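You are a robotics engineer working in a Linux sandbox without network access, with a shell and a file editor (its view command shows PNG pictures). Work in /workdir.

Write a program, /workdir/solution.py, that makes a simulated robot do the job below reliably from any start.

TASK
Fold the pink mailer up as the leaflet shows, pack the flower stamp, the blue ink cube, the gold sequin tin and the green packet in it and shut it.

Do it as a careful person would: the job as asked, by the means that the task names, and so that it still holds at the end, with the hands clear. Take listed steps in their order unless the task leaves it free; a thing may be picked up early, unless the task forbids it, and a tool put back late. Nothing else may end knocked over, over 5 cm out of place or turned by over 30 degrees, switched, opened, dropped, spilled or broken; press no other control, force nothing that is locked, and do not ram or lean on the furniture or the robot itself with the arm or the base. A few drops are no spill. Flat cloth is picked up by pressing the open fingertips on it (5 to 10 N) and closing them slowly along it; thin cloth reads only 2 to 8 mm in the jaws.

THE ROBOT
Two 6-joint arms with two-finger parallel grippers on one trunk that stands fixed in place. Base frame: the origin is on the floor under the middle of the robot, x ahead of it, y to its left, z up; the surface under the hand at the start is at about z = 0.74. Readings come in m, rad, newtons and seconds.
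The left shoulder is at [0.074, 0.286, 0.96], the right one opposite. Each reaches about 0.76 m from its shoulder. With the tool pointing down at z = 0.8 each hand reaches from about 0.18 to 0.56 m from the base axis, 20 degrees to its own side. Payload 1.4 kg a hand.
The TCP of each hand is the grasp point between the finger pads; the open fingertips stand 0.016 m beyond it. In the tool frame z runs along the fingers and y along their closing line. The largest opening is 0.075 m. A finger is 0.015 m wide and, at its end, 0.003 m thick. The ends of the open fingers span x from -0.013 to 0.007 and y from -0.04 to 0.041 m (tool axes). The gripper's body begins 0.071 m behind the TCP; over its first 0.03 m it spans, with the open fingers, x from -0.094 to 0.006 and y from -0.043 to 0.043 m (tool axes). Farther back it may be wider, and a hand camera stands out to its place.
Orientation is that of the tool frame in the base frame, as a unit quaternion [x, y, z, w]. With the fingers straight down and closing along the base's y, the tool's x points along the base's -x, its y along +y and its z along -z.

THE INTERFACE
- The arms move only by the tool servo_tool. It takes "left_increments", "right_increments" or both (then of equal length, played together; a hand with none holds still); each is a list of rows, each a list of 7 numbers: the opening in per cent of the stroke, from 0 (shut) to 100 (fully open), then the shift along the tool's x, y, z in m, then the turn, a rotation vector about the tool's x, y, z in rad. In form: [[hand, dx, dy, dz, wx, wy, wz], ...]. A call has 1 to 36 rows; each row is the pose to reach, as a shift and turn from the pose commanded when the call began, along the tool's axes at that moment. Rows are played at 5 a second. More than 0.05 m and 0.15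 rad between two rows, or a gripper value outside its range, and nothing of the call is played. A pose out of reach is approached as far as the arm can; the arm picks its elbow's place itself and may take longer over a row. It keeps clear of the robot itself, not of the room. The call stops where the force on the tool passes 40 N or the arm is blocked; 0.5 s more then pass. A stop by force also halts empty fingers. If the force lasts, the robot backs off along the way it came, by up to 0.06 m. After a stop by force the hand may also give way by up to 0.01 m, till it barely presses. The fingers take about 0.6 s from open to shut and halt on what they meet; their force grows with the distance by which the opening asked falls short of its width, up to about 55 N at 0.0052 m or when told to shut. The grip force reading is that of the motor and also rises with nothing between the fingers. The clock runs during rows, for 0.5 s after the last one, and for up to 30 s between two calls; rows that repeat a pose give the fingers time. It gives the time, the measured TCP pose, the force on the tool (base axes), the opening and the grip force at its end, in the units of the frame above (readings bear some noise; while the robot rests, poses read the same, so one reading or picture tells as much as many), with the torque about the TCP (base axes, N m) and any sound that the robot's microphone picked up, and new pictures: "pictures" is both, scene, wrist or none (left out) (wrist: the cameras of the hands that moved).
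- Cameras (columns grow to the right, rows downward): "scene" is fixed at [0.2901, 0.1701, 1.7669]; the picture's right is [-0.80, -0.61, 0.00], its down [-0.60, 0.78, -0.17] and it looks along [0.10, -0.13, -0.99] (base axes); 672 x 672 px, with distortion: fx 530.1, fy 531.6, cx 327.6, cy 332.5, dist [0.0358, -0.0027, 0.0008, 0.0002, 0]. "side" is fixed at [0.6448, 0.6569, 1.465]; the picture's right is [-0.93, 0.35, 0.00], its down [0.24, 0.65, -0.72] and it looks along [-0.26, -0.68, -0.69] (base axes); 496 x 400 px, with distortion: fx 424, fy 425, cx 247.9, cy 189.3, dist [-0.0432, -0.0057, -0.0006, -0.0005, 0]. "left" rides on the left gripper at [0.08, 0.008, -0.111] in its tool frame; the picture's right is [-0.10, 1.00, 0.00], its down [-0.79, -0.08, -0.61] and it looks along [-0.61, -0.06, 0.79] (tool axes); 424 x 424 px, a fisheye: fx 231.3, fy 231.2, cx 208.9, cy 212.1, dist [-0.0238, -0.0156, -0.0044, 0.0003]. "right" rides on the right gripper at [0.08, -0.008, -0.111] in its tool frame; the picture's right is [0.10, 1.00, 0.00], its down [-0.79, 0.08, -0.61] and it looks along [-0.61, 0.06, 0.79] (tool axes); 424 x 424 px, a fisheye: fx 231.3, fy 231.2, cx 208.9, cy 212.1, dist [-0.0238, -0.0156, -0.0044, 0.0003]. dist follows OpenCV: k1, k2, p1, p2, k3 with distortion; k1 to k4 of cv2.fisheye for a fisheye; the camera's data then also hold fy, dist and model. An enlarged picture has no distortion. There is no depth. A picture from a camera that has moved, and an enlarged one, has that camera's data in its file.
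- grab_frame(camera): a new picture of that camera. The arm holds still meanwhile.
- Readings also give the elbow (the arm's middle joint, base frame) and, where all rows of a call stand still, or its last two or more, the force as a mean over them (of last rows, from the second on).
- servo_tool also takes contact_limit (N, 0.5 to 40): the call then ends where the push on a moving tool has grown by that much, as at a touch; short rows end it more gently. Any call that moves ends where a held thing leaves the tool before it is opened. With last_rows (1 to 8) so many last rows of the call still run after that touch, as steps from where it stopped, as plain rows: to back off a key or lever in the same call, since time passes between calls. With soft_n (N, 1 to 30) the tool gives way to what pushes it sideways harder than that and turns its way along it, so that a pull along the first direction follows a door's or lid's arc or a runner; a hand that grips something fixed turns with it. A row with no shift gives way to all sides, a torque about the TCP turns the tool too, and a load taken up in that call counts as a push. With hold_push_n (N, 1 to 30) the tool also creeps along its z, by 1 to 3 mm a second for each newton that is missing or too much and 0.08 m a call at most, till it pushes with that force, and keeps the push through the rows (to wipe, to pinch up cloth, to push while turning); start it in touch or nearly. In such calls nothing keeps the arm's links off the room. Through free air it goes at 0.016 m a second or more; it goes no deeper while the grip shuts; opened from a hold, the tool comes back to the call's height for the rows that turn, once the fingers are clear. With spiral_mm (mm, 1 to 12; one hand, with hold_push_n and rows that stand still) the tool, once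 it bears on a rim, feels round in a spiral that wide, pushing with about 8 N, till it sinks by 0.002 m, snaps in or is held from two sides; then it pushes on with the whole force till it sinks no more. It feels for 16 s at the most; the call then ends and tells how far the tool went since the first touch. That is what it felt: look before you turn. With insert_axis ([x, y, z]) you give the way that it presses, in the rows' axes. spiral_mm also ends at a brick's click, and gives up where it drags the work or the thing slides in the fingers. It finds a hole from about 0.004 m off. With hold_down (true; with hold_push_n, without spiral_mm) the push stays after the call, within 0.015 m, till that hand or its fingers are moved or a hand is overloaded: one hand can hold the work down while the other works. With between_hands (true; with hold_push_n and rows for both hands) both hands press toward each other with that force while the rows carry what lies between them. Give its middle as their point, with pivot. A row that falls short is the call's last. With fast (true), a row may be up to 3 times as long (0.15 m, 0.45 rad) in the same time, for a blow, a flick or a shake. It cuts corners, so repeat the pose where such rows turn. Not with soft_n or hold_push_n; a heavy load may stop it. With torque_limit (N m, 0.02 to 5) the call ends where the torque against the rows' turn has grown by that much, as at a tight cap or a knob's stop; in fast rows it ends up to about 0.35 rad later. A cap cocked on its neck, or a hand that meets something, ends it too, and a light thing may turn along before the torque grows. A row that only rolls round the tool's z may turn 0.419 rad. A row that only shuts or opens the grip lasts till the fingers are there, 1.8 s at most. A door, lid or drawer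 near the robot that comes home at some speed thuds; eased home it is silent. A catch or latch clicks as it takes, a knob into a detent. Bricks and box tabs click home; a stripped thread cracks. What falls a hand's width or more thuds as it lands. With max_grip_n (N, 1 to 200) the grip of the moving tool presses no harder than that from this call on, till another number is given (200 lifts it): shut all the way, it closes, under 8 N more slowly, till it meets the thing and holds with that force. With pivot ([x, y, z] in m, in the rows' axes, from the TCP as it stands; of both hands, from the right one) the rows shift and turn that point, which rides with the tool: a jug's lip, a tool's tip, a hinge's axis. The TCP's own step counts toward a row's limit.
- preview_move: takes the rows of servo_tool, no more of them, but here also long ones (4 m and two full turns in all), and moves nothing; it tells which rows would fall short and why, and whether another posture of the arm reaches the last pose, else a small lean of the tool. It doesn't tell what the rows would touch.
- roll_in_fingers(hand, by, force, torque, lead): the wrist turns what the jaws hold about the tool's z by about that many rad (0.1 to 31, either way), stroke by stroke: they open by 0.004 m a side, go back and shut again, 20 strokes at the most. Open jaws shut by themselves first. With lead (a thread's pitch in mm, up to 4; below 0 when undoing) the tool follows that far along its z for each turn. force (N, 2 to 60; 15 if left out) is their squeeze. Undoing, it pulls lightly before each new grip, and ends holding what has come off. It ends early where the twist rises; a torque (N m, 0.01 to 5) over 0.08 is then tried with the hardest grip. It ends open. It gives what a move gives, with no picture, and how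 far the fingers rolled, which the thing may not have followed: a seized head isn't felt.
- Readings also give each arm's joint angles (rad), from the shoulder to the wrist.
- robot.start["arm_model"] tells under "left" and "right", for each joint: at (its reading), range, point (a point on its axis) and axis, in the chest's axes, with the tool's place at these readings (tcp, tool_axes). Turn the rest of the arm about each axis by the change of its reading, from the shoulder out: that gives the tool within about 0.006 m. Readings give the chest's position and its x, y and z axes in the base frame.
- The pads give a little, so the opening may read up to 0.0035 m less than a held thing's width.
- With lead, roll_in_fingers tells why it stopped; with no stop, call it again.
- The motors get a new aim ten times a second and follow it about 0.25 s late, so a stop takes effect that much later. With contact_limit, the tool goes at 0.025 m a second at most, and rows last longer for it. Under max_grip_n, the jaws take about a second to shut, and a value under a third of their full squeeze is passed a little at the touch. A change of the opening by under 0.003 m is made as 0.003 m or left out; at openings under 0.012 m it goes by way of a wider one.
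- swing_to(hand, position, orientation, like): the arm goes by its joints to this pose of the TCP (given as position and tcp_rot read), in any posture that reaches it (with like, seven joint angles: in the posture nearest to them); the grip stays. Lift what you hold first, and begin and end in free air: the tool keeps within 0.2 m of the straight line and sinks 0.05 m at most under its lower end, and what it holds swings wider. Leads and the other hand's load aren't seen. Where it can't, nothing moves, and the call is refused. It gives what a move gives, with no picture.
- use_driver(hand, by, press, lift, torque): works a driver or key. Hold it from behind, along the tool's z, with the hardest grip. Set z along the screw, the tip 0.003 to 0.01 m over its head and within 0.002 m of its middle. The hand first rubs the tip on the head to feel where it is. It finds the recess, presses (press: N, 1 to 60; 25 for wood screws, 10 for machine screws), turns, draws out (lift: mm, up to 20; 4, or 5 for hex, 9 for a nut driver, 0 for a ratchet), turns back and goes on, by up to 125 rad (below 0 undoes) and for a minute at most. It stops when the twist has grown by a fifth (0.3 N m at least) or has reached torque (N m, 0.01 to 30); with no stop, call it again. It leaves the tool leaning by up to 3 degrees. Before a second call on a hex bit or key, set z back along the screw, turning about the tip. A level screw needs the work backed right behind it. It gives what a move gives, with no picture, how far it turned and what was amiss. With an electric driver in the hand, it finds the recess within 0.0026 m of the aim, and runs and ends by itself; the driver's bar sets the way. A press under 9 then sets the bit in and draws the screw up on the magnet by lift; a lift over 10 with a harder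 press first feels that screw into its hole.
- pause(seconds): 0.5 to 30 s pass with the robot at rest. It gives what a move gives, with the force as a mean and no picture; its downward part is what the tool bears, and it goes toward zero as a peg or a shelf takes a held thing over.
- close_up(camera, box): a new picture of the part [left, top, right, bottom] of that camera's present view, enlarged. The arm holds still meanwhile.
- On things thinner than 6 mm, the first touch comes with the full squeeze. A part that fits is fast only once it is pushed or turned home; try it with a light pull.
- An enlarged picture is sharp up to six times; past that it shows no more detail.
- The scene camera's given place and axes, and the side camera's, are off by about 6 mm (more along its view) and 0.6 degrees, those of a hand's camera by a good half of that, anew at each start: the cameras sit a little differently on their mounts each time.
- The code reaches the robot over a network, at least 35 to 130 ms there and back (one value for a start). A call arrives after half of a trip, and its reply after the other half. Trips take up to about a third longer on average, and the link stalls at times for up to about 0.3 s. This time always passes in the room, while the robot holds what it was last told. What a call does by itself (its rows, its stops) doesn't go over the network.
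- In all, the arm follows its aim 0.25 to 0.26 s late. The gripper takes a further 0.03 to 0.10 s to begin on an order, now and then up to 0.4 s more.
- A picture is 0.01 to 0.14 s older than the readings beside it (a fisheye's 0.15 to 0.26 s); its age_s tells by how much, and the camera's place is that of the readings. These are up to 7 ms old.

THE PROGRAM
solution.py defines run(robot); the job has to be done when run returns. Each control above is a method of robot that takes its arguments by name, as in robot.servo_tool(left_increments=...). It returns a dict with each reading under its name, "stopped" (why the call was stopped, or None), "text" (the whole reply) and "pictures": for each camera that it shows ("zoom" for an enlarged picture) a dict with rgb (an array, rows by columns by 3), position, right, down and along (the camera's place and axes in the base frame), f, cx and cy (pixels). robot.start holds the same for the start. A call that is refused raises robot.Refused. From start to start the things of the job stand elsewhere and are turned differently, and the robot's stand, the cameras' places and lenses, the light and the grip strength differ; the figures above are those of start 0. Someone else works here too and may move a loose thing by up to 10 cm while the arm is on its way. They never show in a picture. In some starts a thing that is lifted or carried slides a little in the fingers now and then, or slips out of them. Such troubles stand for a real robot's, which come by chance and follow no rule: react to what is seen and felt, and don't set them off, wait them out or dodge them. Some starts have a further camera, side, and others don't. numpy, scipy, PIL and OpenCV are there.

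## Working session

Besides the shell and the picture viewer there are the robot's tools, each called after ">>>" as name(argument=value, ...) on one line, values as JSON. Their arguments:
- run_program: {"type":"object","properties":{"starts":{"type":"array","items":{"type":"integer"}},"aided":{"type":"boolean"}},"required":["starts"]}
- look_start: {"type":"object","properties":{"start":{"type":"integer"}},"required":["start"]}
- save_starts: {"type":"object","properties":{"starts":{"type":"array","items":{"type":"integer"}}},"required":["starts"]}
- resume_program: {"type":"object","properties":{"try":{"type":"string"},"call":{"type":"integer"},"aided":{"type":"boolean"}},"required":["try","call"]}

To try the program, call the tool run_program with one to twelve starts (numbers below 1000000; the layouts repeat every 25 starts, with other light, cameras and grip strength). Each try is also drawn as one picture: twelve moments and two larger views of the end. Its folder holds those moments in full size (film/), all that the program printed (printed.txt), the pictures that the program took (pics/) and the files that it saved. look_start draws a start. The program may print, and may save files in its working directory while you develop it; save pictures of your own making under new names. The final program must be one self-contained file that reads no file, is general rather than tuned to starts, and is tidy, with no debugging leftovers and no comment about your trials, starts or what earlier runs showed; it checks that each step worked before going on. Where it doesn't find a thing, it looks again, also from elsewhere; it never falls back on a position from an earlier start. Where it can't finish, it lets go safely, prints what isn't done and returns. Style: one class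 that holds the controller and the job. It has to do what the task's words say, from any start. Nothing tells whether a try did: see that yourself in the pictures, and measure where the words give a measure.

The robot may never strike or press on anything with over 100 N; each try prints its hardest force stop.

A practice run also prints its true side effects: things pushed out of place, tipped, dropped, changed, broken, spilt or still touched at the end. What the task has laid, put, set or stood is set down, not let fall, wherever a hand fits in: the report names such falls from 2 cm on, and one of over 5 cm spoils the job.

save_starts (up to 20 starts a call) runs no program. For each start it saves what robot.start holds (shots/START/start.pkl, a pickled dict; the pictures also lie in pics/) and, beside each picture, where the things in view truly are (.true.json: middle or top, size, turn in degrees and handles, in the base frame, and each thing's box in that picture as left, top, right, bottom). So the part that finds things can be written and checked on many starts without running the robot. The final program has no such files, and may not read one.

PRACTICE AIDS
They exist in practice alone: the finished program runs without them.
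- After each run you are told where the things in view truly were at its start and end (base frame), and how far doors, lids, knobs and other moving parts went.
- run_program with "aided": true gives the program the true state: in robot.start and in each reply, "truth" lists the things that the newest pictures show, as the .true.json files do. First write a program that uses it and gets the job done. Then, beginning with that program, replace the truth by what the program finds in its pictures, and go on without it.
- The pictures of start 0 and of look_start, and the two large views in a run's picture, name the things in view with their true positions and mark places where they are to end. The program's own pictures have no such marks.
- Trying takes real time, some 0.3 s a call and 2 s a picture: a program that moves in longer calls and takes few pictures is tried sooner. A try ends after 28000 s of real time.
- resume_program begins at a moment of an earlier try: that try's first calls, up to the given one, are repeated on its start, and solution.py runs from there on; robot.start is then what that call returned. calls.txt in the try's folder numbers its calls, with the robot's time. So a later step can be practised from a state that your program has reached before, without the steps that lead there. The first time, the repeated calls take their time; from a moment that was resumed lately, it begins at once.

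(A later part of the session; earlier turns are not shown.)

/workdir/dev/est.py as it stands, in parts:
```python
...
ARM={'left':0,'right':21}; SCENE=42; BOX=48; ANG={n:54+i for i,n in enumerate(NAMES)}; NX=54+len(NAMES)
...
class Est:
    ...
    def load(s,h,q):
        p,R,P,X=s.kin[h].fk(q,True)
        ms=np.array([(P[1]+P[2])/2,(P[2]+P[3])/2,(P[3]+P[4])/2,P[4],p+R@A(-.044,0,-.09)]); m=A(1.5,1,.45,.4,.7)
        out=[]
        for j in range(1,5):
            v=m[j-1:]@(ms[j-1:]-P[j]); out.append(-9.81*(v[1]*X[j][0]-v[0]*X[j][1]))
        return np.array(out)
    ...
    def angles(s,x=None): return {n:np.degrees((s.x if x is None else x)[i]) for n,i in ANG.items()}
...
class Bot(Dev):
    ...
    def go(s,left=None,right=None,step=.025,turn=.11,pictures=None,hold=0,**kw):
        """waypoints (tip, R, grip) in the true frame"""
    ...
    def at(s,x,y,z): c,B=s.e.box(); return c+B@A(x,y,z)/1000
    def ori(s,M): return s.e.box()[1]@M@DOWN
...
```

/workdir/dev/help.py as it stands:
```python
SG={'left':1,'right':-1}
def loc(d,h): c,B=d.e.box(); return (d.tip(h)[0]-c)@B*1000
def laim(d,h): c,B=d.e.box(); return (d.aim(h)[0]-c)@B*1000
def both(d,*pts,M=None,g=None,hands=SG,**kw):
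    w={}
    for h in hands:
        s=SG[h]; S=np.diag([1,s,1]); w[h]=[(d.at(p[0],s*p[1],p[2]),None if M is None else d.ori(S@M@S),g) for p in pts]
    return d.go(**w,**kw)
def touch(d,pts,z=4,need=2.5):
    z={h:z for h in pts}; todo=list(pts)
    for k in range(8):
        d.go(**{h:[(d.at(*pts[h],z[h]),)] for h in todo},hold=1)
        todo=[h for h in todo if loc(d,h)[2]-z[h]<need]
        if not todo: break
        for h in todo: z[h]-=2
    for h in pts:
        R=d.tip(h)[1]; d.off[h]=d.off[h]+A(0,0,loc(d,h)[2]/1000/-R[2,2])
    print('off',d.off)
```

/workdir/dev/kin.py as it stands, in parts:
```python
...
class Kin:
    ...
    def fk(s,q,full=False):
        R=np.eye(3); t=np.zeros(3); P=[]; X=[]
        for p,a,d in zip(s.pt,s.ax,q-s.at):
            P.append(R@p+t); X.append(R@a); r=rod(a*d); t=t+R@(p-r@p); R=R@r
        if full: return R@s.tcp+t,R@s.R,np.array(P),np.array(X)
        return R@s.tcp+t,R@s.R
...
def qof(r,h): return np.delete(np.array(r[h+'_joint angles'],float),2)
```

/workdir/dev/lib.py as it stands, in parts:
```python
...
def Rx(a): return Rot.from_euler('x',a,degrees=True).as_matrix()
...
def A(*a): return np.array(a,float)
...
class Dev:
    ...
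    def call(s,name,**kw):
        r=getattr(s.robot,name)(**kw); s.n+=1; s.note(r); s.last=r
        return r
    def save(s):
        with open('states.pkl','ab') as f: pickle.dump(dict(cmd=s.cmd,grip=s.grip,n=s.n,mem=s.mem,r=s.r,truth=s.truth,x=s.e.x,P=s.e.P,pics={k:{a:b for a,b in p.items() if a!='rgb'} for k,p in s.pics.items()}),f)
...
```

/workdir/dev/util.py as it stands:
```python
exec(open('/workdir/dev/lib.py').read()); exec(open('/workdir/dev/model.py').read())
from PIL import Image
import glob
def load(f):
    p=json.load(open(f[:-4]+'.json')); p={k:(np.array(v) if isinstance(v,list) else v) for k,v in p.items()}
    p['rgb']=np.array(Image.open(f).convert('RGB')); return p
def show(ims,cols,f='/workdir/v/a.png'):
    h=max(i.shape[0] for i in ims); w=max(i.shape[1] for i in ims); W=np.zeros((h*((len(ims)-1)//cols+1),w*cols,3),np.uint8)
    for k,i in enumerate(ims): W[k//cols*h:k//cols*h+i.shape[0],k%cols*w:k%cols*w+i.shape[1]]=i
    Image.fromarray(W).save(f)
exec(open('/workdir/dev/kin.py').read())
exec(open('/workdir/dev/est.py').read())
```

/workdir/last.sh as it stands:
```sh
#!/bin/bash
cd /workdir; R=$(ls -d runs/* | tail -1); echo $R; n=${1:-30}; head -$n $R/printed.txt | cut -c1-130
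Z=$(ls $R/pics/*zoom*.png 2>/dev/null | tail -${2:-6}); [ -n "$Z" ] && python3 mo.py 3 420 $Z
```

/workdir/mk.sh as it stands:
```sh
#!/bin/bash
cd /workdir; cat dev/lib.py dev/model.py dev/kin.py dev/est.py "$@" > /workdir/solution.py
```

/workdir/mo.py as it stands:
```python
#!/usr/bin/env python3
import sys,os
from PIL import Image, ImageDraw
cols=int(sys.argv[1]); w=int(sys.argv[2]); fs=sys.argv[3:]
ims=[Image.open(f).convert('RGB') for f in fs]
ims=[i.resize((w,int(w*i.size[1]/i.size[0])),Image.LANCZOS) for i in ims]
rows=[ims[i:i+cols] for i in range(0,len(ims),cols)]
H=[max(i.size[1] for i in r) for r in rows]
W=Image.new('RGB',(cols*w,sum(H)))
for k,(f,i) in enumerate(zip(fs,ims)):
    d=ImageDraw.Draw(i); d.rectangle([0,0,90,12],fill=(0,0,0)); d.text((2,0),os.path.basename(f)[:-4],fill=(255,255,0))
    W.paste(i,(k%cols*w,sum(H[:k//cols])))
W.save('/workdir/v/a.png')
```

>>> resume_program(try="017_start12", call=6, aided=true)

```text
start 12: the program ran to its end; ended at 42 s after 17 calls; force stops 0; side effects: none; picture: runs/018_start12/film.png
truly, at the start (base frame, m): pink mailer middle [0.445, 0.045, 0.741], turned -89.0 degrees; flower stamp middle [0.395, -0.292, 0.757], turned -95.0 degrees; pink mailer inside top [0.449, 0.045, 0.743], turned -89.0 degrees; blue ink cube middle [0.467, -0.305, 0.757], turned -109.0 degrees; gold sequin tin middle [0.54, -0.319, 0.757], turned -101.0 degrees; green packet middle [0.611, -0.332, 0.757], turned -97.0 degrees; pink mailer front wall middle [0.353, 0.043, 0.741], turned to 0.0 degrees (shut 90.0, open 0.0); pink mailer right front ear middle [0.357, -0.08, 0.741], turned to -0.0 degrees (shut 90.0, open 0.0); pink mailer left front ear middle [0.351, 0.165, 0.741], turned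 to -0.0 degrees (shut 90.0, open 0.0); pink mailer right outer wall middle [0.449, -0.085, 0.741], turned to 0.0 degrees (shut 90.0, open 0.0); pink mailer left outer wall middle [0.442, 0.175, 0.741], turned to 0.0 degrees (shut 90.0, open 0.0); swap goods board middle [0.503, -0.312, 0.744], turned -101.0 degrees; pink mailer right inner wall middle [0.45, -0.154, 0.741], turned to 0.0 degrees (shut 90.0, open 0.0); pink mailer right wall top middle [0.449, -0.12, 0.741], turned to 0.0 degrees (shut 90.0, open 0.0); pink mailer left wall top middle [0.441, 0.21, 0.741], turned to 0.0 degrees (shut 90.0, open 0.0); pink mailer left inner wall middle [0.441, 0.244, 0.741], turned to 0.0 degrees (shut 90.0, open 0.0)
truly, at the end (base frame, m): pink mailer middle [0.444, 0.044, 0.742], turned -89.0 degrees; flower stamp middle [0.395, -0.292, 0.757], turned -95.0 degrees; pink mailer inside top [0.448, 0.044, 0.743], turned -89.0 degrees; blue ink cube middle [0.467, -0.305, 0.757], turned -109.0 degrees; gold sequin tin middle [0.54, -0.319, 0.757], turned -101.0 degrees; green packet middle [0.611, -0.332, 0.757], turned -97.0 degrees; pink mailer left front ear middle [0.35, 0.161, 0.755], turned to 29.4 degrees (shut 90.0, open 0.0); pink mailer right front ear middle [0.354, -0.076, 0.756], turned to 30.9 degrees (shut 90.0, open 0.0); pink mailer front wall middle [0.351, 0.042, 0.742], turned to 0.0 degrees (shut 90.0, open 0.0); pink mailer left outer wall middle [0.441, 0.174, 0.742], turned to 0.0 degrees (shut 90.0, open 0.0); pink mailer right outer wall middle [0.446, -0.086, 0.742], turned to 0.1 degrees (shut 90.0, open 0.0); pink mailer left wall top middle [0.441, 0.209, 0.742], turned to -0.0 degrees (shut 90.0, open 0.0); pink mailer right wall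 top middle [0.447, -0.121, 0.742], turned to 0.0 degrees (shut 90.0, open 0.0); pink mailer left inner wall middle [0.44, 0.243, 0.742], turned to -0.0 degrees (shut 90.0, open 0.0); pink mailer right inner wall middle [0.448, -0.155, 0.742], turned to 0.0 degrees (shut 90.0, open 0.0); pink mailer left back ear middle [0.533, 0.168, 0.742], turned to 0.0 degrees (shut 90.0, open 0.0)
truly, parts that move: pink mailer front wall turns from 90 (shut) to 0 (open) degrees: 0 at the start, 0 to 0 on the way, 0 at the end; pink mailer right front ear turns from 90 (shut) to 0 (open) degrees: -0 at the start, -0 to 67.1 on the way, 30.9 at the end; pink mailer left front ear turns from 90 (shut) to 0 (open) degrees: -0 at the start, -0 to 64.2 on the way, 29.4 at the end; pink mailer right outer wall turns from 90 (shut) to 0 (open) degrees: 0 at the start, 0 to 0.1 on the way, 0.1 at the end; pink mailer left outer wall turns from 90 (shut) to 0 (open) degrees: 0 at the start, 0 to 0 on the way, 0 at the end; pink mailer right inner wall turns from 90 (shut) to 0 (open) degrees: 0 at the start, 0 to 0 on the way, 0 at the end; pink mailer right wall top turns from 90 (shut) to 0 (open) degrees: 0 at the start, 0 to 0 on the way, 0 at the end; pink mailer left wall top turns from 90 (shut) to 0 (open) degrees: 0 at the start, 0 to 0 on the way, -0 at the end
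82.2 -155.4   -1. ] err=[-0.2 -1.3  2. ] rot=0.3 F=[ 0.3 -1.   6.5] gap=75.0
#9 t=18.5 l tip=[-83.4 151.4  -0.6] err=[-1.4 15.4  2.4] rot=4.1 F=[-0.5  5.1  9.4] gap=75.0
#9 t=18.5 r tip=[ -84.4 -146.2   -0.5] err=[ -2.3 -10.2   2.5] rot=2.7 F=[ 0.8 -3.2  4.4] gap=75.0
#10 t=19.9 l tip=[-82.9 151.6   0.3] err=[-0.9 15.6  0.3] rot=4.2 F=[0.5 4.3 1.2] gap=75.0
#10 t=19.9 r tip=[ -83.8 -146.2    0.3] err=[ -1.8 -10.2   0.3] rot=2.6 F=[-0.6 -1.6  0.4] gap=75.0
   ang: front=0.0 fearL=0.1 fearR=0.2 | [0.446, 0.047, 0.742] 1.0 0
#11 t=21.3 l tip=[-84.4 150.5   2.5] err=[-2.4 14.5 -0.5] rot=3.8 F=[ 0.2  3.3 -0.1] gap=75.0
#11 t=21.3 r tip=[ -84.9 -146.9    0.8] err=[ -2.9 -10.9  -2.2] rot=2.8 F=[ 0.4 -3.1 -0.3] gap=75.0
   ang: front=0.0 fearL=1.8 fearR=0.5 | [0.444, 0.046, 0.742] 1.0 0
#12 t=22.3 l tip=[-84.  149.5   8.6] err=[-1.9 14.5 -1.3] rot=3.7 F=[-0.7  4.  -0.7] gap=75.0
#12 t=22.3 r tip=[ -85.4 -147.2    7.8] err=[ -3.4 -12.2  -2.1] rot=3.1 F=[-0.1 -3.9 -0.6] gap=75.0
   ang: front=0.0 fearL=7.7 fearR=6.8 | [0.444, 0.045, 0.742] 1.0 0
#13 t=23.7 l tip=[-85.  144.6  22.9] err=[-3.  14.2 -1.2] rot=3.6 F=[-0.   3.6 -0.4] gap=75.0
#13 t=23.7 r tip=[ -85.8 -144.8   21.4] err=[ -3.8 -14.4  -2.7] rot=3.5 F=[ 0.6 -3.3 -0.8] gap=75.0
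   ang: front=0.0 fearL=23.0 fearR=21.5 | [0.444, 0.045, 0.742] 1.0 0
#14 t=25.1 l tip=[-85.4 136.7  36.7] err=[-3.4 14.2  0.1] rot=3.7 F=[0.7 2.7 1.3] gap=75.0
#14 t=25.1 r tip=[ -85.5 -136.4   36.5] err=[ -3.5 -13.9  -0.1] rot=3.4 F=[-0.8 -3.5  1.1] gap=75.0
   ang: front=0.0 fearL=38.4 fearR=38.8 | [0.444, 0.044, 0.742] 1.0 0
#15 t=26.6 l tip=[-85.6 124.9  48.4] err=[-3.6 13.4  1.7] rot=3.5 F=[1.5 2.4 2.5] gap=75.0
#15 t=26.6 r tip=[ -85.7 -125.6   47. ] err=[ -3.7 -14.1   0.3] rot=3.2 F=[-0.3 -2.9  2. ] gap=75.0
   ang: front=0.0 fearL=55.4 fearR=54.1 | [0.444, 0.044, 0.742] 1.0 0
#16 t=27.8 l tip=[-85.6 117.1  52.4] err=[-3.6 14.2  0.7] rot=3.4 F=[0.2 4.  4.7] gap=75.0
#16 t=27.8 r tip=[ -85.9 -114.6   53.1] err=[ -3.9 -11.7   1.4] rot=2.9 F=[-1.7 -2.5  3.7] gap=75.0
   ang: front=0.0 fearL=64.2 fearR=67.1 | [0.444, 0.044, 0.742] 1.0 0
#19 t=28.9 l tip=[-81.9 119.3  70.7] err=[ 0.1  0.4 -1. ] rot=0.3 F=[ 1.2 -0.9 -0. ] gap=75.0
#19 t=28.9 r tip=[ -82.6 -118.4   71.3] err=[-0.6  0.5 -0.4] rot=0.4 F=[ 1.7  0.4 -0.7] gap=75.0
   ang: front=0.0 fearL=29.4 fearR=30.9 | [0.444, 0.044, 0.742] 1.0 0
   ang: front=0.0 fearL=29.4 fearR=30.9 | [0.444, 0.044, 0.742] 1.0 0
   ang: front=0.0 fearL=29.4 fearR=30.9 | [0.444, 0.044, 0.742] 1.0 0
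```

```bash
cd /workdir; cat > dev/e9.py <<'E'
def run(robot):
    d=Bot(robot,('018_start12',23)); O='front fearL fearR'
    def arc(a,r=57,dn=15): a=np.radians(a); return (-88,94.8+r*np.cos(a)+1.5*np.sin(a),1.5+r*np.sin(a)-1.5*np.cos(a)-dn)
    both(d,(-88,155,70),(-88,155,15),M=Rx(-3))
    both(d,*[arc(a) for a in range(30,91,10)],step=.008,pictures='wrist'); d.angles(O)
    both(d,(-88,150,35),pictures='wrist',hold=2); d.angles(O)
    both(d,arc(60),arc(90),step=.01,pictures='wrist'); d.angles(O)
    for top in(110,130,150,170):
        both(d,*[arc(a,42,0) for a in range(90,top+1,10)],step=.008,pictures='wrist',hold=1); d.angles(O)
        both(d,*[arc(a,42,0) for a in range(top,89,-10)],(-88,135,42),step=.012,pictures='wrist',hold=2); d.angles(O)
    d.call('pause',seconds=20); d.call('grab_frame',camera='scene'); d.angles(O)
    d.save()
E
tail -3 runs/018_start12/calls.txt; ./mk.sh dev/help.py dev/e9.py; python3 - <<'E'
import pickle
f=open('/workdir/runs/018_start12/states.pkl','rb')
try:
    while True: print(pickle.load(f)['n'],end=' ')
except EOFError: pass
E
```

```text
21 31.5 s grab_frame
22 42.1 s pause
23 42.1 s grab_frame
6 7 8 9 10 11 12 13 14 15 18 18 23 
```

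>>> resume_program(try="018_start12", call=23, aided=true)

```text
start 12: the program ran to its end; ended at 76 s after 14 calls; force stops 0; side effects: none; picture: runs/019_start12/film.png
truly, at the start (base frame, m): pink mailer middle [0.445, 0.045, 0.741], turned -89.0 degrees; flower stamp middle [0.395, -0.292, 0.757], turned -95.0 degrees; pink mailer inside top [0.449, 0.045, 0.743], turned -89.0 degrees; blue ink cube middle [0.467, -0.305, 0.757], turned -109.0 degrees; gold sequin tin middle [0.54, -0.319, 0.757], turned -101.0 degrees; green packet middle [0.611, -0.332, 0.757], turned -97.0 degrees; pink mailer front wall middle [0.353, 0.043, 0.741], turned to 0.0 degrees (shut 90.0, open 0.0); pink mailer right front ear middle [0.357, -0.08, 0.741], turned to -0.0 degrees (shut 90.0, open 0.0); pink mailer left front ear middle [0.351, 0.165, 0.741], turned to -0.0 degrees (shut 90.0, open 0.0); pink mailer right outer wall middle [0.449, -0.085, 0.741], turned to 0.0 degrees (shut 90.0, open 0.0); pink mailer left outer wall middle [0.442, 0.175, 0.741], turned to 0.0 degrees (shut 90.0, open 0.0); swap goods board middle [0.503, -0.312, 0.744], turned -101.0 degrees; pink mailer right inner wall middle [0.45, -0.154, 0.741], turned to 0.0 degrees (shut 90.0, open 0.0); pink mailer right wall top middle [0.449, -0.12, 0.741], turned to 0.0 degrees (shut 90.0, open 0.0); pink mailer left wall top middle [0.441, 0.21, 0.741], turned to 0.0 degrees (shut 90.0, open 0.0); pink mailer left inner wall middle [0.441, 0.244, 0.741], turned to 0.0 degrees (shut 90.0, open 0.0)
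truly, at the end (base frame, m): pink mailer middle [0.445, 0.054, 0.742], turned -91.0 degrees; flower stamp middle [0.395, -0.292, 0.757], turned -95.0 degrees; blue ink cube middle [0.467, -0.305, 0.757], turned -109.0 degrees; gold sequin tin middle [0.54, -0.319, 0.757], turned -101.0 degrees; green packet middle [0.611, -0.332, 0.757], turned -97.0 degrees; pink mailer right front ear middle [0.35, -0.062, 0.757], turned to 34.8 degrees (shut 90.0, open 0.0); pink mailer left front ear middle [0.356, 0.174, 0.756], turned to 32.0 degrees (shut 90.0, open 0.0); pink mailer front wall middle [0.352, 0.056, 0.742], turned to -0.0 degrees (shut 90.0, open 0.0); pink mailer right outer wall middle [0.442, -0.076, 0.742], turned to 0.0 degrees (shut 90.0, open 0.0); pink mailer left outer wall middle [0.448, 0.184, 0.742], turned to 0.0 degrees (shut 90.0, open 0.0); pink mailer right wall top middle [0.441, -0.111, 0.742], turned to 0.0 degrees (shut 90.0, open 0.0); pink mailer left wall top middle [0.449, 0.218, 0.742], turned to -0.0 degrees (shut 90.0, open 0.0); pink mailer right inner wall middle [0.44, -0.146, 0.742], turned to 0.0 degrees (shut 90.0, open 0.0); pink mailer left inner wall middle [0.45, 0.253, 0.742], turned to -0.0 degrees (shut 90.0, open 0.0); pink mailer right back ear middle [0.533, -0.071, 0.742], turned to 0.0 degrees (shut 90.0, open 0.0); pink mailer back wall middle [0.538, 0.051, 0.742], turned to -0.0 degrees (shut 90.0, open 0.0)
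truly, parts that move: pink mailer front wall turns from 90 (shut) to 0 (open) degrees: 0 at the start, 0 to 0 on the way, -0 at the end; pink mailer right front ear turns from 90 (shut) to 0 (open) degrees: -0 at the start, -0 to 76.9 on the way, 34.8 at the end; pink mailer left front ear turns from 90 (shut) to 0 (open) degrees: -0 at the start, -0 to 68.4 on the way, 32 at the end; pink mailer right outer wall turns from 90 (shut) to 0 (open) degrees: 0 at the start, 0 to 0.1 on the way, 0 at the end; pink mailer left outer wall turns from 90 (shut) to 0 (open) degrees: 0 at the start, 0 to 0 on the way, 0 at the end; pink mailer right inner wall turns from 90 (shut) to 0 (open) degrees: 0 at the start, 0 to 0 on the way, 0 at the end; pink mailer right wall top turns from 90 (shut) to 0 (open) degrees: 0 at the start, 0 to 0 on the way, 0 at the end; pink mailer left wall top turns from 90 (shut) to 0 (open) degrees: 0 at the start, 0 to 0 on the way, -0 at the end
and): the arm was blocked (arm near the other arm); the commanded pose is now the measured one
RESYNC []
#30 t=51.9 l tip=[-87.4 110.3  36.8] err=[ 0.  -0.2  0.2] rot=0.1 F=[ 0.9 -0.8 -0.1] gap=75.0
RESYNC []
#30 t=51.9 r tip=[ -85.2 -105.    40.1] err=[-0.1  0.3 -0. ] rot=0.2 F=[ 0.1 -0.3 -0.3] gap=75.0
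   ang: front=-0.0 fearL=32.0 fearR=34.8 | [0.445, 0.054, 0.742] -1.0 0
STOPPED stopped in row 1 (left hand): the arm was blocked (arm near the other arm); the commanded pose is now the measured one
RESYNC []
#31 t=52.6 l tip=[-87.9 110.7  36.5] err=[ 0.2 -0.2  0.2] rot=0.1 F=[ 0.3 -0.4 -1.2] gap=75.0
RESYNC []
#31 t=52.6 r tip=[ -85.2 -105.    40.1] err=[-0.1  0.3 -0. ] rot=0.2 F=[-0.  -0.3 -0.2] gap=75.0
   ang: front=-0.0 fearL=32.0 fearR=34.8 | [0.445, 0.054, 0.742] -1.0 0
STOPPED stopped in row 2 (left hand): the arm was blocked (arm near the other arm); the commanded pose is now the measured one
RESYNC []
#32 t=53.4 l tip=[-88.2 110.9  36.2] err=[-0.1 -0.  -0. ] rot=0.1 F=[-0.  -0.2  0.3] gap=75.0
RESYNC []
#32 t=53.4 r tip=[ -84.7 -104.9   40.2] err=[ 0.1  0.3 -0.1] rot=0.1 F=[-0.6 -0.4 -0.4] gap=75.0
   ang: front=-0.0 fearL=32.0 fearR=34.8 | [0.445, 0.054, 0.742] -1.0 0
STOPPED stopped in row 1 (left hand): the arm was blocked (arm near the other arm); the commanded pose is now the measured one
RESYNC []
#33 t=54.1 l tip=[-89.  111.3  35.9] err=[ 0.1 -0.1  0.3] rot=0.1 F=[ 0.4 -0.5  0.3] gap=75.0
RESYNC []
#33 t=54.1 r tip=[ -84.4 -104.7   40.5] err=[-0.2  0.  -0.2] rot=0.1 F=[-1.3 -0.2  0.8] gap=75.0
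   ang: front=-0.0 fearL=32.0 fearR=34.8 | [0.445, 0.054, 0.742] -1.0 0
STOPPED stopped in row 2 (left hand): the arm was blocked (arm near the other arm); the commanded pose is now the measured one
RESYNC []
#34 t=54.9 l tip=[-89.  111.2  35.9] err=[-0.2 -0.1 -0.1] rot=0.1 F=[ 0.4 -0.2 -0.6] gap=75.0
RESYNC []
#34 t=54.9 r tip=[ -84.1 -104.4   40.6] err=[-0.5 -0.1 -0.5] rot=0.1 F=[-0.4 -0.3 -0.4] gap=75.0
   ang: front=-0.0 fearL=32.0 fearR=34.8 | [0.445, 0.054, 0.742] -1.0 0
STOPPED stopped in row 1 (left hand): the arm was blocked (arm near the other arm); the commanded pose is now the measured one
RESYNC []
#35 t=55.6 l tip=[-89.  111.2  35.9] err=[-0.2 -0.1 -0.1] rot=0.1 F=[ 0.3 -0.2  0.1] gap=75.0
RESYNC []
#35 t=55.6 r tip=[ -83.7 -104.2   40.8] err=[-0.3 -0.  -0.2] rot=0.1 F=[-1.1 -1.2  0.1] gap=75.0
   ang: front=-0.0 fearL=32.0 fearR=34.8 | [0.445, 0.054, 0.742] -1.0 0
   ang: front=-0.0 fearL=32.0 fearR=34.8 | [0.445, 0.054, 0.742] -1.0 0
```

```bash
cd /workdir; head -12 runs/019_start12/printed.txt; cat > dev/e9.py <<'E'
def run(robot):
    d=Bot(robot,('018_start12',23)); O='front fearL fearR'; L=['left']
    def arc(a,r=57,dn=15): a=np.radians(a); return (-92,94.8+r*np.cos(a)+1.5*np.sin(a),1.5+r*np.sin(a)-1.5*np.cos(a)-dn)
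    d.off['right']=A(0,0,.016)
    d.go(right=[(d.at(20,-120,70),d.ori(Rx(30)),0),(d.at(20,-40,20),),(d.at(20,-40,-1),)],left=[(d.at(-92,175,70),None,100)])
    d.go(left=[(None,None,0)],hold=2); d.off['left']=A(0,-.003,.016)
    both(d,(-92,160,70),(-92,160,12),M=Rx(-25),hands=L)
    both(d,(-92,135,12),*[arc(a,42,0) for a in range(30,91,10)],step=.008,pictures='wrist',hands=L); d.angles(O)
    both(d,(-92,150,25),pictures='wrist',hold=2,hands=L); d.angles(O)
    for top in(110,130,150,170):
        both(d,*[arc(a,42,0) for a in range(50,top+1,10)],step=.012,pictures='wrist',hold=1,hands=L); d.angles(O)
        both(d,*[arc(a,42,0) for a in range(top,49,-10)],(-92,145,25),step=.012,pictures='wrist',hold=2,hands=L); d.angles(O)
    d.call('pause',seconds=20); d.call('grab_frame',camera='left'); d.angles(O)
    both(d,*[arc(a,42,0) for a in range(50,171,10)],step=.012,pictures='wrist',hold=1,hands=L); d.angles(O)
    d.call('pause',seconds=20)
    both(d,*[arc(a,42,0) for a in range(top,49,-10)],(-92,145,25),step=.012,pictures='wrist',hold=2,hands=L); d.angles(O)
    d.save()
E
./mk.sh dev/help.py dev/e9.py
```

```text
#24 t=43.7 l tip=[-89.3 155.4  18.5] err=[-1.3  0.4  3.5] rot=0.4 F=[0.1 0.4 0.6] gap=75.0
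#24 t=43.7 r tip=[ -87.  -152.9   15.8] err=[1.  2.1 0.8] rot=0.3 F=[-0.2  0.5  0.7] gap=75.0
RESYNC ['left hand out of reach, approached as far as the arm can: row 12 (row 12: the arm would meet the other arm; short by 0.004 m and 0.0 rad)']
#25 t=46.7 l tip=[-90.4 112.4  42.1] err=[-0.1  0.2  0. ] rot=0.1 F=[-0.4  1.3  0.2] gap=75.0
RESYNC ['left hand out of reach, approached as far as the arm can: row 12 (row 12: the arm would meet the other arm; short by 0.004 m and 0.0 rad)']
#25 t=46.7 r tip=[ -88.3 -108.4   43. ] err=[ 0.2 -0.1 -0.4] rot=0.1 F=[ 0.2 -2.5  0.4] gap=75.0
   ang: front=0.0 fearL=68.4 fearR=76.9 | [0.443, 0.043, 0.742] 1.0 0
#26 t=48.1 l tip=[-88.1 148.6  33.6] err=[-0.1 -1.4 -1.4] rot=0.6 F=[ 0.6 -0.4 -0.5] gap=75.0
#26 t=48.1 r tip=[ -89.5 -149.5   33.2] err=[-1.5  0.5 -1.8] rot=0.4 F=[ 0.7 -0.1 -0.4] gap=75.0
   ang: front=-0.0 fearL=32.2 fearR=36.2 | [0.442, 0.043, 0.742] 1.0 0
RESYNC ['left hand out of reach, approached as far as the arm can: row 5 (row 5: the arm would meet the other arm; short by 0.008 m and 0.0 rad)']
#27 t=49.7 l tip=[-86.5 110.1  37.3] err=[-0.2  0.1  0.3] rot=0.1 F=[-0.9  0.9  0.3] gap=75.0
```

>>> resume_program(try="018_start12", call=23, aided=true)

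```text
start 12: the program ran to its end; ended at 127 s after 18 calls; force stops 0; side effects: swap box is still touched; picture: runs/020_start12/film.png
truly, at the start (base frame, m): pink mailer middle [0.445, 0.045, 0.741], turned -89.0 degrees; flower stamp middle [0.395, -0.292, 0.757], turned -95.0 degrees; pink mailer inside top [0.449, 0.045, 0.743], turned -89.0 degrees; blue ink cube middle [0.467, -0.305, 0.757], turned -109.0 degrees; gold sequin tin middle [0.54, -0.319, 0.757], turned -101.0 degrees; green packet middle [0.611, -0.332, 0.757], turned -97.0 degrees; pink mailer front wall middle [0.353, 0.043, 0.741], turned to 0.0 degrees (shut 90.0, open 0.0); pink mailer right front ear middle [0.357, -0.08, 0.741], turned to -0.0 degrees (shut 90.0, open 0.0); pink mailer left front ear middle [0.351, 0.165, 0.741], turned to -0.0 degrees (shut 90.0, open 0.0); pink mailer right outer wall middle [0.449, -0.085, 0.741], turned to 0.0 degrees (shut 90.0, open 0.0); pink mailer left outer wall middle [0.442, 0.175, 0.741], turned to 0.0 degrees (shut 90.0, open 0.0); swap goods board middle [0.503, -0.312, 0.744], turned -101.0 degrees; pink mailer right inner wall middle [0.45, -0.154, 0.741], turned to 0.0 degrees (shut 90.0, open 0.0); pink mailer right wall top middle [0.449, -0.12, 0.741], turned to 0.0 degrees (shut 90.0, open 0.0); pink mailer left wall top middle [0.441, 0.21, 0.741], turned to 0.0 degrees (shut 90.0, open 0.0); pink mailer left inner wall middle [0.441, 0.244, 0.741], turned to 0.0 degrees (shut 90.0, open 0.0)
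truly, at the end (base frame, m): pink mailer middle [0.444, 0.044, 0.741], turned -89.0 degrees; flower stamp middle [0.395, -0.292, 0.757], turned -95.0 degrees; pink mailer inside top [0.448, 0.045, 0.743], turned -89.0 degrees; blue ink cube middle [0.467, -0.305, 0.757], turned -109.0 degrees; gold sequin tin middle [0.54, -0.319, 0.757], turned -101.0 degrees; green packet middle [0.611, -0.332, 0.757], turned -97.0 degrees; pink mailer left front ear middle [0.35, 0.131, 0.768], turned to 102.6 degrees (shut 90.0, open 0.0); pink mailer right outer wall middle [0.447, -0.085, 0.742], turned to 0.0 degrees (shut 90.0, open 0.0); pink mailer back wall middle [0.537, 0.047, 0.741], turned to 0.0 degrees (shut 90.0, open 0.0); pink mailer left wall top middle [0.44, 0.209, 0.742], turned to -0.0 degrees (shut 90.0, open 0.0); pink mailer left outer wall middle [0.441, 0.174, 0.741], turned to 0.0 degrees (shut 90.0, open 0.0); pink mailer right back ear middle [0.539, -0.076, 0.741], turned to 0.0 degrees (shut 90.0, open 0.0); pink mailer left inner wall middle [0.439, 0.244, 0.742], turned to -0.0 degrees (shut 90.0, open 0.0); pink mailer right wall top middle [0.448, -0.12, 0.742], turned to -0.0 degrees (shut 90.0, open 0.0); pink mailer front wall middle [0.351, 0.042, 0.741], turned to 0.0 degrees (shut 90.0, open 0.0); pink mailer right front ear middle [0.355, -0.076, 0.756], turned to 30.9 degrees (shut 90.0, open 0.0)
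truly, parts that move: pink mailer front wall turns from 90 (shut) to 0 (open) degrees: 0 at the start, 0 to 0.3 on the way, 0 at the end; pink mailer right front ear turns from 90 (shut) to 0 (open) degrees: -0 at the start, -0 to 30.9 on the way, 30.9 at the end; pink mailer left front ear turns from 90 (shut) to 0 (open) degrees: -0 at the start, -0 to 170.2 on the way, 102.6 at the end; pink mailer right outer wall turns from 90 (shut) to 0 (open) degrees: 0 at the start, 0 to 0.1 on the way, 0 at the end; pink mailer left outer wall turns from 90 (shut) to 0 (open) degrees: 0 at the start, 0 to 0 on the way, 0 at the end; pink mailer right inner wall turns from 90 (shut) to 0 (open) degrees: 0 at the start, 0 to 0 on the way, -0 at the end; pink mailer right wall top turns from 90 (shut) to 0 (open) degrees: 0 at the start, 0 to 0 on the way, -0 at the end; pink mailer left wall top turns from 90 (shut) to 0 (open) degrees: 0 at the start, 0 to 0 on the way, -0 at the end
#24 t=44.8 l tip=[-94.3 176.3  70.4] err=[-2.3  1.3  0.4] rot=0.6 F=[ 1.8  0.9 -0.1] gap=75.0
#24 t=44.8 r tip=[ 16.9 -41.5   2.7] err=[-3.1 -1.5  3.7] rot=0.7 F=[ 0.6 -0.8  3.9] gap=0.0
#25 t=46.3 l tip=[-93.8 176.   70.7] err=[-1.8  1.   0.7] rot=0.4 F=[ 0.5 -0.3  0.7] gap=0.0
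#26 t=48.1 l tip=[-93.1 161.9  13.8] err=[-1.1  1.9  1.8] rot=0.3 F=[-0.1 -0.4  0.6] gap=0.0
#27 t=51.1 l tip=[-93.3  99.6  42.8] err=[-1.3  3.3 -0.7] rot=0.9 F=[-0.4  1.4  1.5] gap=0.0
   ang: front=0.3 fearL=80.8 fearR=30.9 | [0.444, 0.044, 0.741] 1.0 0
#28 t=52.7 l tip=[-91.7 152.1  25.9] err=[0.3 2.1 0.9] rot=0.4 F=[-0.2  0.4  0.6] gap=0.0
   ang: front=0.3 fearL=38.2 fearR=30.9 | [0.444, 0.044, 0.741] 1.0 0
#29 t=55.2 l tip=[-92.9  83.8  41.5] err=[-0.8  2.   0. ] rot=0.6 F=[-0.4  0.9  0.5] gap=0.0
   ang: front=-0.0 fearL=103.1 fearR=30.9 | [0.444, 0.044, 0.741] 1.0 0
#30 t=58.0 l tip=[-94.1 146.   25.4] err=[-2.1  1.   0.4] rot=0.4 F=[ 0.4 -0.4  0.2] gap=0.0
   ang: front=0.0 fearL=51.7 fearR=30.9 | [0.444, 0.044, 0.741] 1.0 0
#31 t=60.8 l tip=[-93.6  69.7  34.6] err=[-1.5  0.8 -0.1] rot=0.8 F=[-1.4  1.2  1.1] gap=0.0
   ang: front=0.0 fearL=125.9 fearR=30.9 | [0.444, 0.044, 0.741] 1.0 0
#32 t=64.0 l tip=[-93.8 144.3  23.9] err=[-1.8 -0.7 -1.1] rot=0.5 F=[-0.1 -0.2  0.2] gap=0.0
   ang: front=0.0 fearL=64.3 fearR=30.9 | [0.444, 0.044, 0.741] 1.0 0
#33 t=67.2 l tip=[-94.8  60.5  25. ] err=[-2.7  1.4  1.2] rot=0.5 F=[ 0.7  1.8 -0. ] gap=0.0
   ang: front=0.0 fearL=146.4 fearR=30.9 | [0.444, 0.044, 0.741] 1.0 0
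#34 t=70.8 l tip=[-92.8 145.9  26.2] err=[-0.8  0.9  1.2] rot=0.2 F=[-0.5  0.1 -0.3] gap=0.0
   ang: front=0.0 fearL=75.0 fearR=30.9 | [0.444, 0.044, 0.741] 1.0 0
#35 t=74.3 l tip=[-93.8  54.1  12.6] err=[-1.8  0.4  2.4] rot=0.5 F=[0.2 0.4 1.2] gap=0.0
   ang: front=0.0 fearL=168.0 fearR=30.9 | [0.444, 0.044, 0.741] 1.0 0
#36 t=78.3 l tip=[-93.2 145.   25.1] err=[-1.2  0.   0.1] rot=0.2 F=[-0.  -0.9 -0.5] gap=0.0
   ang: front=0.0 fearL=87.8 fearR=30.9 | [0.444, 0.044, 0.741] 1.0 0
   ang: front=0.0 fearL=87.8 fearR=30.9 | [0.444, 0.044, 0.741] 1.0 0
#39 t=102.6 l tip=[-93.5  54.5  11.7] err=[-1.4  0.7  1.4] rot=0.5 F=[0.  0.  1.1] gap=0.0
   ang: front=0.0 fearL=169.6 fearR=30.9 | [0.444, 0.044, 0.741] 1.0 0
#41 t=127.1 l tip=[-92.5 146.   24.8] err=[-0.5  1.  -0.2] rot=0.5 F=[-0.8 -0.2  0.6] gap=0.0
   ang: front=0.0 fearL=102.6 fearR=30.9 | [0.444, 0.044, 0.741] 1.0 0
```

```bash
cd /workdir; cat > dev/e9.py <<'E'
def run(robot):
    d=Bot(robot,('020_start12',41)); O='front fearL'; L=['left']
    def arc(a,r=42,s=1): a=np.radians(a); return (-92,94.8+r*np.cos(a)+s*1.5*np.sin(a),1.5+r*np.sin(a)-s*1.5*np.cos(a))
    d.off['left']=A(0,.003,.016)
    both(d,(-92,145,85),(-92,60,85),(-92,60,40),M=Rx(-3),hands=L)
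    for low,w in((60,0),(30,0),(3,0),(3,20)):
        both(d,*[arc(a,42,-1) for a in range(110,low-1,-10)],arc(low,42,-1),step=.012,pictures='wrist',hold=1,hands=L); d.angles(O)
        if w: d.call('pause',seconds=w)
        both(d,*[arc(a,42,-1) for a in range(low,121,10)],(-92,60,40),step=.012,pictures='wrist',hold=2,hands=L); d.angles(O)
    d.off['left']=A(0,-.003,.016)
    both(d,(-92,60,85),(-92,150,85),(-92,150,25),M=Rx(-25),hands=L)
    for top,w in((150,0),(150,10),(150,20),(178,0),(178,10),(178,30)):
        both(d,*[arc(a,42) for a in range(50,top+1,10)],arc(top),step=.012,pictures='wrist',hold=1,hands=L); d.angles(O)
        if w: d.call('pause',seconds=w)
        both(d,*[arc(a,42) for a in range(top,49,-10)],(-92,145,25),step=.012,pictures='wrist',hold=2,hands=L); d.angles(O)
    d.save()
E
./mk.sh dev/help.py dev/e9.py
```

```text
(no output)
```

>>> resume_program(try="020_start12", call=41, aided=true)

```text
start 12: the program ran to its end; ended at 296 s after 27 calls; force stops 0; side effects: swap box is still touched; picture: runs/021_start12/film.png
truly, at the start (base frame, m): pink mailer middle [0.445, 0.045, 0.741], turned -89.0 degrees; flower stamp middle [0.395, -0.292, 0.757], turned -95.0 degrees; pink mailer inside top [0.449, 0.045, 0.743], turned -89.0 degrees; blue ink cube middle [0.467, -0.305, 0.757], turned -109.0 degrees; gold sequin tin middle [0.54, -0.319, 0.757], turned -101.0 degrees; green packet middle [0.611, -0.332, 0.757], turned -97.0 degrees; pink mailer front wall middle [0.353, 0.043, 0.741], turned to 0.0 degrees (shut 90.0, open 0.0); pink mailer right front ear middle [0.357, -0.08, 0.741], turned to -0.0 degrees (shut 90.0, open 0.0); pink mailer left front ear middle [0.351, 0.165, 0.741],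 turned to -0.0 degrees (shut 90.0, open 0.0); pink mailer right outer wall middle [0.449, -0.085, 0.741], turned to 0.0 degrees (shut 90.0, open 0.0); pink mailer left outer wall middle [0.442, 0.175, 0.741], turned to 0.0 degrees (shut 90.0, open 0.0); swap goods board middle [0.503, -0.312, 0.744], turned -101.0 degrees; pink mailer right inner wall middle [0.45, -0.154, 0.741], turned to 0.0 degrees (shut 90.0, open 0.0); pink mailer right wall top middle [0.449, -0.12, 0.741], turned to 0.0 degrees (shut 90.0, open 0.0); pink mailer left wall top middle [0.441, 0.21, 0.741], turned to 0.0 degrees (shut 90.0, open 0.0); pink mailer left inner wall middle [0.441, 0.244, 0.741], turned to 0.0 degrees (shut 90.0, open 0.0)
truly, at the end (base frame, m): pink mailer middle [0.457, 0.019, 0.741], turned -73.0 degrees; flower stamp middle [0.395, -0.292, 0.757], turned -95.0 degrees; pink mailer inside top [0.461, 0.02, 0.743], turned -73.0 degrees; blue ink cube middle [0.467, -0.305, 0.757], turned -109.0 degrees; gold sequin tin middle [0.54, -0.319, 0.757], turned -101.0 degrees; green packet middle [0.611, -0.332, 0.757], turned -97.0 degrees; pink mailer left inner wall middle [0.4, 0.21, 0.742], turned to -0.0 degrees (shut 90.0, open 0.0); pink mailer left wall top middle [0.41, 0.177, 0.742], turned to -0.0 degrees (shut 90.0, open 0.0); pink mailer back wall middle [0.546, 0.045, 0.741], turned to 0.0 degrees (shut 90.0, open 0.0); pink mailer left front ear middle [0.335, 0.108, 0.753], turned to 24.0 degrees (shut 90.0, open 0.0); pink mailer left outer wall middle [0.42, 0.143, 0.742], turned to 0.0 degrees (shut 90.0, open 0.0); pink mailer front wall middle [0.368, -0.008, 0.742], turned to 0.0 degrees (shut 90.0, open 0.0); pink mailer right outer wall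 middle [0.494, -0.106, 0.742], turned to 0.0 degrees (shut 90.0, open 0.0); pink mailer right back ear middle [0.58, -0.072, 0.742], turned to 0.0 degrees (shut 90.0, open 0.0); pink mailer right front ear middle [0.403, -0.121, 0.755], turned to 30.2 degrees (shut 90.0, open 0.0); pink mailer right wall top middle [0.504, -0.139, 0.742], turned to -0.0 degrees (shut 90.0, open 0.0)
truly, parts that move: pink mailer front wall turns from 90 (shut) to 0 (open) degrees: 0 at the start, 0 to 0.3 on the way, 0 at the end; pink mailer right front ear turns from 90 (shut) to 0 (open) degrees: -0 at the start, -0 to 30.9 on the way, 30.2 at the end; pink mailer left front ear turns from 90 (shut) to 0 (open) degrees: -0 at the start, -0 to 170.2 on the way, 24 at the end; pink mailer right outer wall turns from 90 (shut) to 0 (open) degrees: 0 at the start, 0 to 0.1 on the way, 0 at the end; pink mailer left outer wall turns from 90 (shut) to 0 (open) degrees: 0 at the start, 0 to 0.1 on the way, 0 at the end; pink mailer right inner wall turns from 90 (shut) to 0 (open) degrees: 0 at the start, 0 to 0 on the way, -0 at the end; pink mailer right wall top turns from 90 (shut) to 0 (open) degrees: 0 at the start, 0 to 0 on the way, -0 at the end; pink mailer left wall top turns from 90 (shut) to 0 (open) degrees: 0 at the start, 0 to 0 on the way, -0 at the end
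 err=[-0.8  0.1  0.4] rot=0.3 F=[-2.4 -0.1  1. ] gap=0.0
   ang: front=0.0 fearL=3.9 | [0.444, 0.045, 0.741] 1.0 0
#48 t=148.4 l tip=[-91.8  58.8  40.3] err=[ 0.2 -1.2  0.3] rot=0.3 F=[-0.4  0.6 -0. ] gap=0.0
   ang: front=0.0 fearL=34.7 | [0.444, 0.045, 0.741] 1.0 0
#49 t=151.8 l tip=[-92.1 137.7   5.5] err=[-0.1  1.   0.3] rot=0.4 F=[-1.2  0.3  0.2] gap=0.0
   ang: front=0.0 fearL=3.7 | [0.444, 0.045, 0.741] 1.0 0
#51 t=176.1 l tip=[-92.3  59.7  39.1] err=[-0.3 -0.3 -0.9] rot=0.1 F=[ 0.   1.8 -0. ] gap=0.0
   ang: front=0.0 fearL=27.4 | [0.444, 0.045, 0.741] 1.0 0
#52 t=178.9 l tip=[-92.  150.9  26.8] err=[0.  0.9 1.8] rot=0.2 F=[-0.2  0.2  0.2] gap=0.0
#53 t=182.5 l tip=[-92.1  60.5  24. ] err=[-0.1  1.4  0.2] rot=0.3 F=[-0.6  0.1  0.6] gap=0.0
   ang: front=0.0 fearL=27.4 | [0.457, 0.018, 0.741] 17.0 0
#54 t=186.1 l tip=[-91.6 144.5  26.1] err=[ 0.4 -0.5  1.1] rot=0.3 F=[-0.4  0.1  0.4] gap=0.0
   ang: front=0.0 fearL=27.4 | [0.457, 0.018, 0.741] 17.0 0
#55 t=189.5 l tip=[-93.9  60.1  23.7] err=[-1.8  0.9 -0.1] rot=0.4 F=[-0.6  0.7  0.3] gap=0.0
   ang: front=0.0 fearL=27.4 | [0.457, 0.018, 0.741] 17.0 0
#57 t=203.6 l tip=[-91.6 143.4  24.8] err=[ 0.4 -1.6 -0.2] rot=0.3 F=[-0.7 -0.1 -0.4] gap=0.0
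   ang: front=0.0 fearL=27.4 | [0.457, 0.018, 0.741] 17.0 0
#58 t=207.0 l tip=[-93.3  60.2  23.6] err=[-1.2  1.1 -0.2] rot=0.3 F=[-0.1  0.   0.3] gap=0.0
   ang: front=0.0 fearL=27.4 | [0.457, 0.018, 0.741] 17.0 0
#60 t=231.2 l tip=[-91.2 144.7  26.4] err=[ 0.8 -0.3  1.4] rot=0.3 F=[ 0.3 -0.1 -0.2] gap=0.0
   ang: front=0.0 fearL=27.5 | [0.457, 0.018, 0.741] 17.0 0
#61 t=234.9 l tip=[-93.   52.6   5.4] err=[-1.  -0.3  0.9] rot=0.1 F=[0.3 0.8 2.2] gap=0.0
   ang: front=0.0 fearL=0.0 | [0.457, 0.018, 0.741] 17.0 0
#62 t=239.1 l tip=[-92.8 145.7  25.4] err=[-0.8  0.7  0.4] rot=0.2 F=[ 0.4 -0.3 -0.2] gap=0.0
   ang: front=0.0 fearL=26.4 | [0.457, 0.018, 0.741] 17.0 0
#63 t=242.9 l tip=[-92.5  54.3   5.4] err=[-0.5  1.4  0.9] rot=0.1 F=[-1.3  0.5  1.3] gap=0.0
   ang: front=0.0 fearL=0.0 | [0.457, 0.019, 0.741] 17.0 0
#65 t=257.7 l tip=[-90.5 146.4  25.8] err=[1.5 1.4 0.8] rot=0.2 F=[-0.2 -0.3  0.8] gap=0.0
   ang: front=0.0 fearL=24.1 | [0.457, 0.019, 0.741] 17.0 0
#66 t=261.5 l tip=[-92.6  55.    5.4] err=[-0.5  2.1  1. ] rot=0.5 F=[0.4 0.3 1. ] gap=0.0
   ang: front=0.0 fearL=0.1 | [0.457, 0.019, 0.741] 17.0 0
#68 t=296.2 l tip=[-91.9 145.2  23.6] err=[ 0.1  0.2 -1.4] rot=0.2 F=[-0.5 -0.4  0.6] gap=0.0
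   ang: front=0.0 fearL=24.0 | [0.457, 0.019, 0.741] 17.0 0
```

```bash
cd /workdir; ./last.sh 16
```

```text
runs/021_start12
#42 t=129.7 l tip=[-92.2  59.5  43.2] err=[-0.2 -0.5  3.2] rot=0.2 F=[-1.9  0.2  0.1] gap=0.0
#43 t=132.1 l tip=[-94.  113.5  38.5] err=[-1.9 -1.  -0.1] rot=0.3 F=[ 0.5  0.2 -0.3] gap=0.0
   ang: front=0.0 fearL=62.1 | [0.444, 0.045, 0.741] 1.0 0
#44 t=134.9 l tip=[-92.1  59.4  40.9] err=[-0.  -0.6  0.9] rot=0.3 F=[-0.4  0.4  0.2] gap=0.0
   ang: front=0.0 fearL=82.8 | [0.444, 0.045, 0.741] 1.0 0
#45 t=137.9 l tip=[-93.7 129.7  24.2] err=[-1.6 -0.7  0.3] rot=0.3 F=[-0.2  0.1 -0.3] gap=0.0
   ang: front=0.0 fearL=31.9 | [0.444, 0.045, 0.741] 1.0 0
#46 t=141.2 l tip=[-92.7  60.1  40.6] err=[-0.6  0.1  0.6] rot=0.3 F=[-1.1  0.2 -0.5] gap=0.0
   ang: front=0.0 fearL=62.7 | [0.444, 0.045, 0.741] 1.0 0
#47 t=144.6 l tip=[-92.8 136.7   5.6] err=[-0.8  0.1  0.4] rot=0.3 F=[-2.4 -0.1  1. ] gap=0.0
   ang: front=0.0 fearL=3.9 | [0.444, 0.045, 0.741] 1.0 0
#48 t=148.4 l tip=[-91.8  58.8  40.3] err=[ 0.2 -1.2  0.3] rot=0.3 F=[-0.4  0.6 -0. ] gap=0.0
   ang: front=0.0 fearL=34.7 | [0.444, 0.045, 0.741] 1.0 0
#49 t=151.8 l tip=[-92.1 137.7   5.5] err=[-0.1  1.   0.3] rot=0.4 F=[-1.2  0.3  0.2] gap=0.0
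   ang: front=0.0 fearL=3.7 | [0.444, 0.045, 0.741] 1.0 0
#51 t=176.1 l tip=[-92.3  59.7  39.1] err=[-0.3 -0.3 -0.9] rot=0.1 F=[ 0.   1.8 -0. ] gap=0.0
```

```bash
cd /workdir; cat > /tmp/t.py <<'E'
exec(open('/workdir/dev/util.py').read())
D=[]
for run in('008_start7','009_start7','010_start7','011_start7','012_start7','013_start7','014_start7','017_start12','018_start12'):
    f=open(f'runs/{run}/states.pkl','rb')
    while True:
        try: t=pickle.load(f)
        except EOFError: break
        e=Est(t['mem']['start'])
        for h in ARM:
            q=qof(t['r'],h); qc=t['mem']['q'][h]; p,R,P,X=e.kin[h].fk(q,True)
            if h+'_torque' not in t['r']: continue
            F=np.array(t['r'][h+'_contact_force']); T=np.array(t['r'][h+'_torque'])
            tau=np.cross(X,p-P)@F+X@T
            if abs(q-qc).max()<.2: D.append(np.r_[q-qc,tau])
D=np.array(D); print(D.shape)
for j in range(6):
    k=np.polyfit(D[:,j],D[:,6+j],1); r=D[:,6+j]-np.polyval(k,D[:,j]); sm=abs(D[:,6+j])<np.percentile(abs(D[:,6+j]),40)
    print(j+1,k,'res',r.std(),'range',D[:,j].min(),D[:,j].max(),'free dq sd',D[sm,j].std())
print(t['mem']['start']['arm_model'])
E
python3 /tmp/t.py
```

```text
(310, 12)
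1 [182.7375  -0.1401] res 0.5538249160883728 range -0.015543683118364016 0.00726795403356173 free dq sd 0.0021198139599622207
2 [254.7764  -0.1771] res 1.2775733242996041 range -0.018147557916496193 0.007576598116549094 free dq sd 0.004040885698997529
3 [89.0544 -0.4474] res 0.7188400339503945 range -0.01245214904766323 0.010887081173024393 free dq sd 0.004637415334344464
4 [11.5101  0.0621] res 0.19577044952161954 range -0.011645220482794483 0.0557094316607758 free dq sd 0.010010195855937123
5 [15.5069 -0.0597] res 0.12486408245190496 range -0.03838285712500511 0.07453301012579305 free dq sd 0.004460280626955303
6 [8.0467 0.0123] res 0.049627572049251424 range -0.027903082429091397 0.014483107701634745 free dq sd 0.004005791969592763
{'left': {'at': [0.8046, 0.37804, 0.0, 1.30341, 1.45718, 1.57219, 0.8018], 'range': [[-2.58309, 3.01942], [-1.53589, 2.05949], [0.0, 0.0], [0.03491, 3.05433], [-1.53589, 1.53589], [0.03491, 3.10669], [-2.05949, 2.05949]], 'point': [[0.06, 0.3, -0.0409], [0.0739, 0.2856, 0.0], [0.0739, 0.2856, 0.0], [0.1414, 0.2154, 0.2454], [0.3149, 0.0351, 0.2779], [0.3424, 0.0065, 0.204], [0.3151, 0.035, 0.1686]], 'axis': [[0.0, 0.0, -1.0], [0.7205, 0.6934, 0.0], [0.0, 0.0, 0.0], [0.7205, 0.6934, 0.0], [0.7205, 0.6934, 0.0], [0.6934, -0.7205, 0.0029], [-0.003, 0.0011, 1.0]], 'slides': [False, False, False, False, False, False, False], 'tcp': [0.2715, 0.0349, 0.0375], 'tool_axes': [[-1.0, 0.0028, -0.003], [0.0028, 1.0, -0.0011], [0.003, -0.0011, -1.0]]}, 'right': {'at': [0.03805, 0.11886, 0.0, 1.52681, 1.49487, 1.568, 0.03648], 'range': [[-2.58309, 3.01942], [-1.53589, 2.05949], [0.0, 0.0], [0.03491, 3.05433], [-1.53589, 1.53589], [0.03491, 3.10669], [-2.05949, 2.05949]], 'point': [[0.06, -0.3, -0.0409], [0.08, -0.2992, 0.0], [0.08, -0.2992, 0.0], [0.1113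, -0.298, 0.2621], [0.3599, -0.2886, 0.3037], [0.3994, -0.2871, 0.2297], [0.36, -0.2885, 0.1944]], 'axis': [[0.0, 0.0, 1.0], [-0.038, 0.9993, 0.0], [0.0, 0.0, 0.0], [-0.038, 0.9993, 0.0], [-0.038, 0.9993, 0.0], [-0.9993, -0.038, -0.0011], [0.001, 0.0027, -1.0]], 'slides': [False, False, False, False, False, False, False], 'tcp': [0.3161, -0.2882, 0.0633], 'tool_axes': [[-1.0, -0.0015, -0.001], [-0.0015, 1.0, 0.0027], [0.001, 0.0027, -1.0]]}}
```

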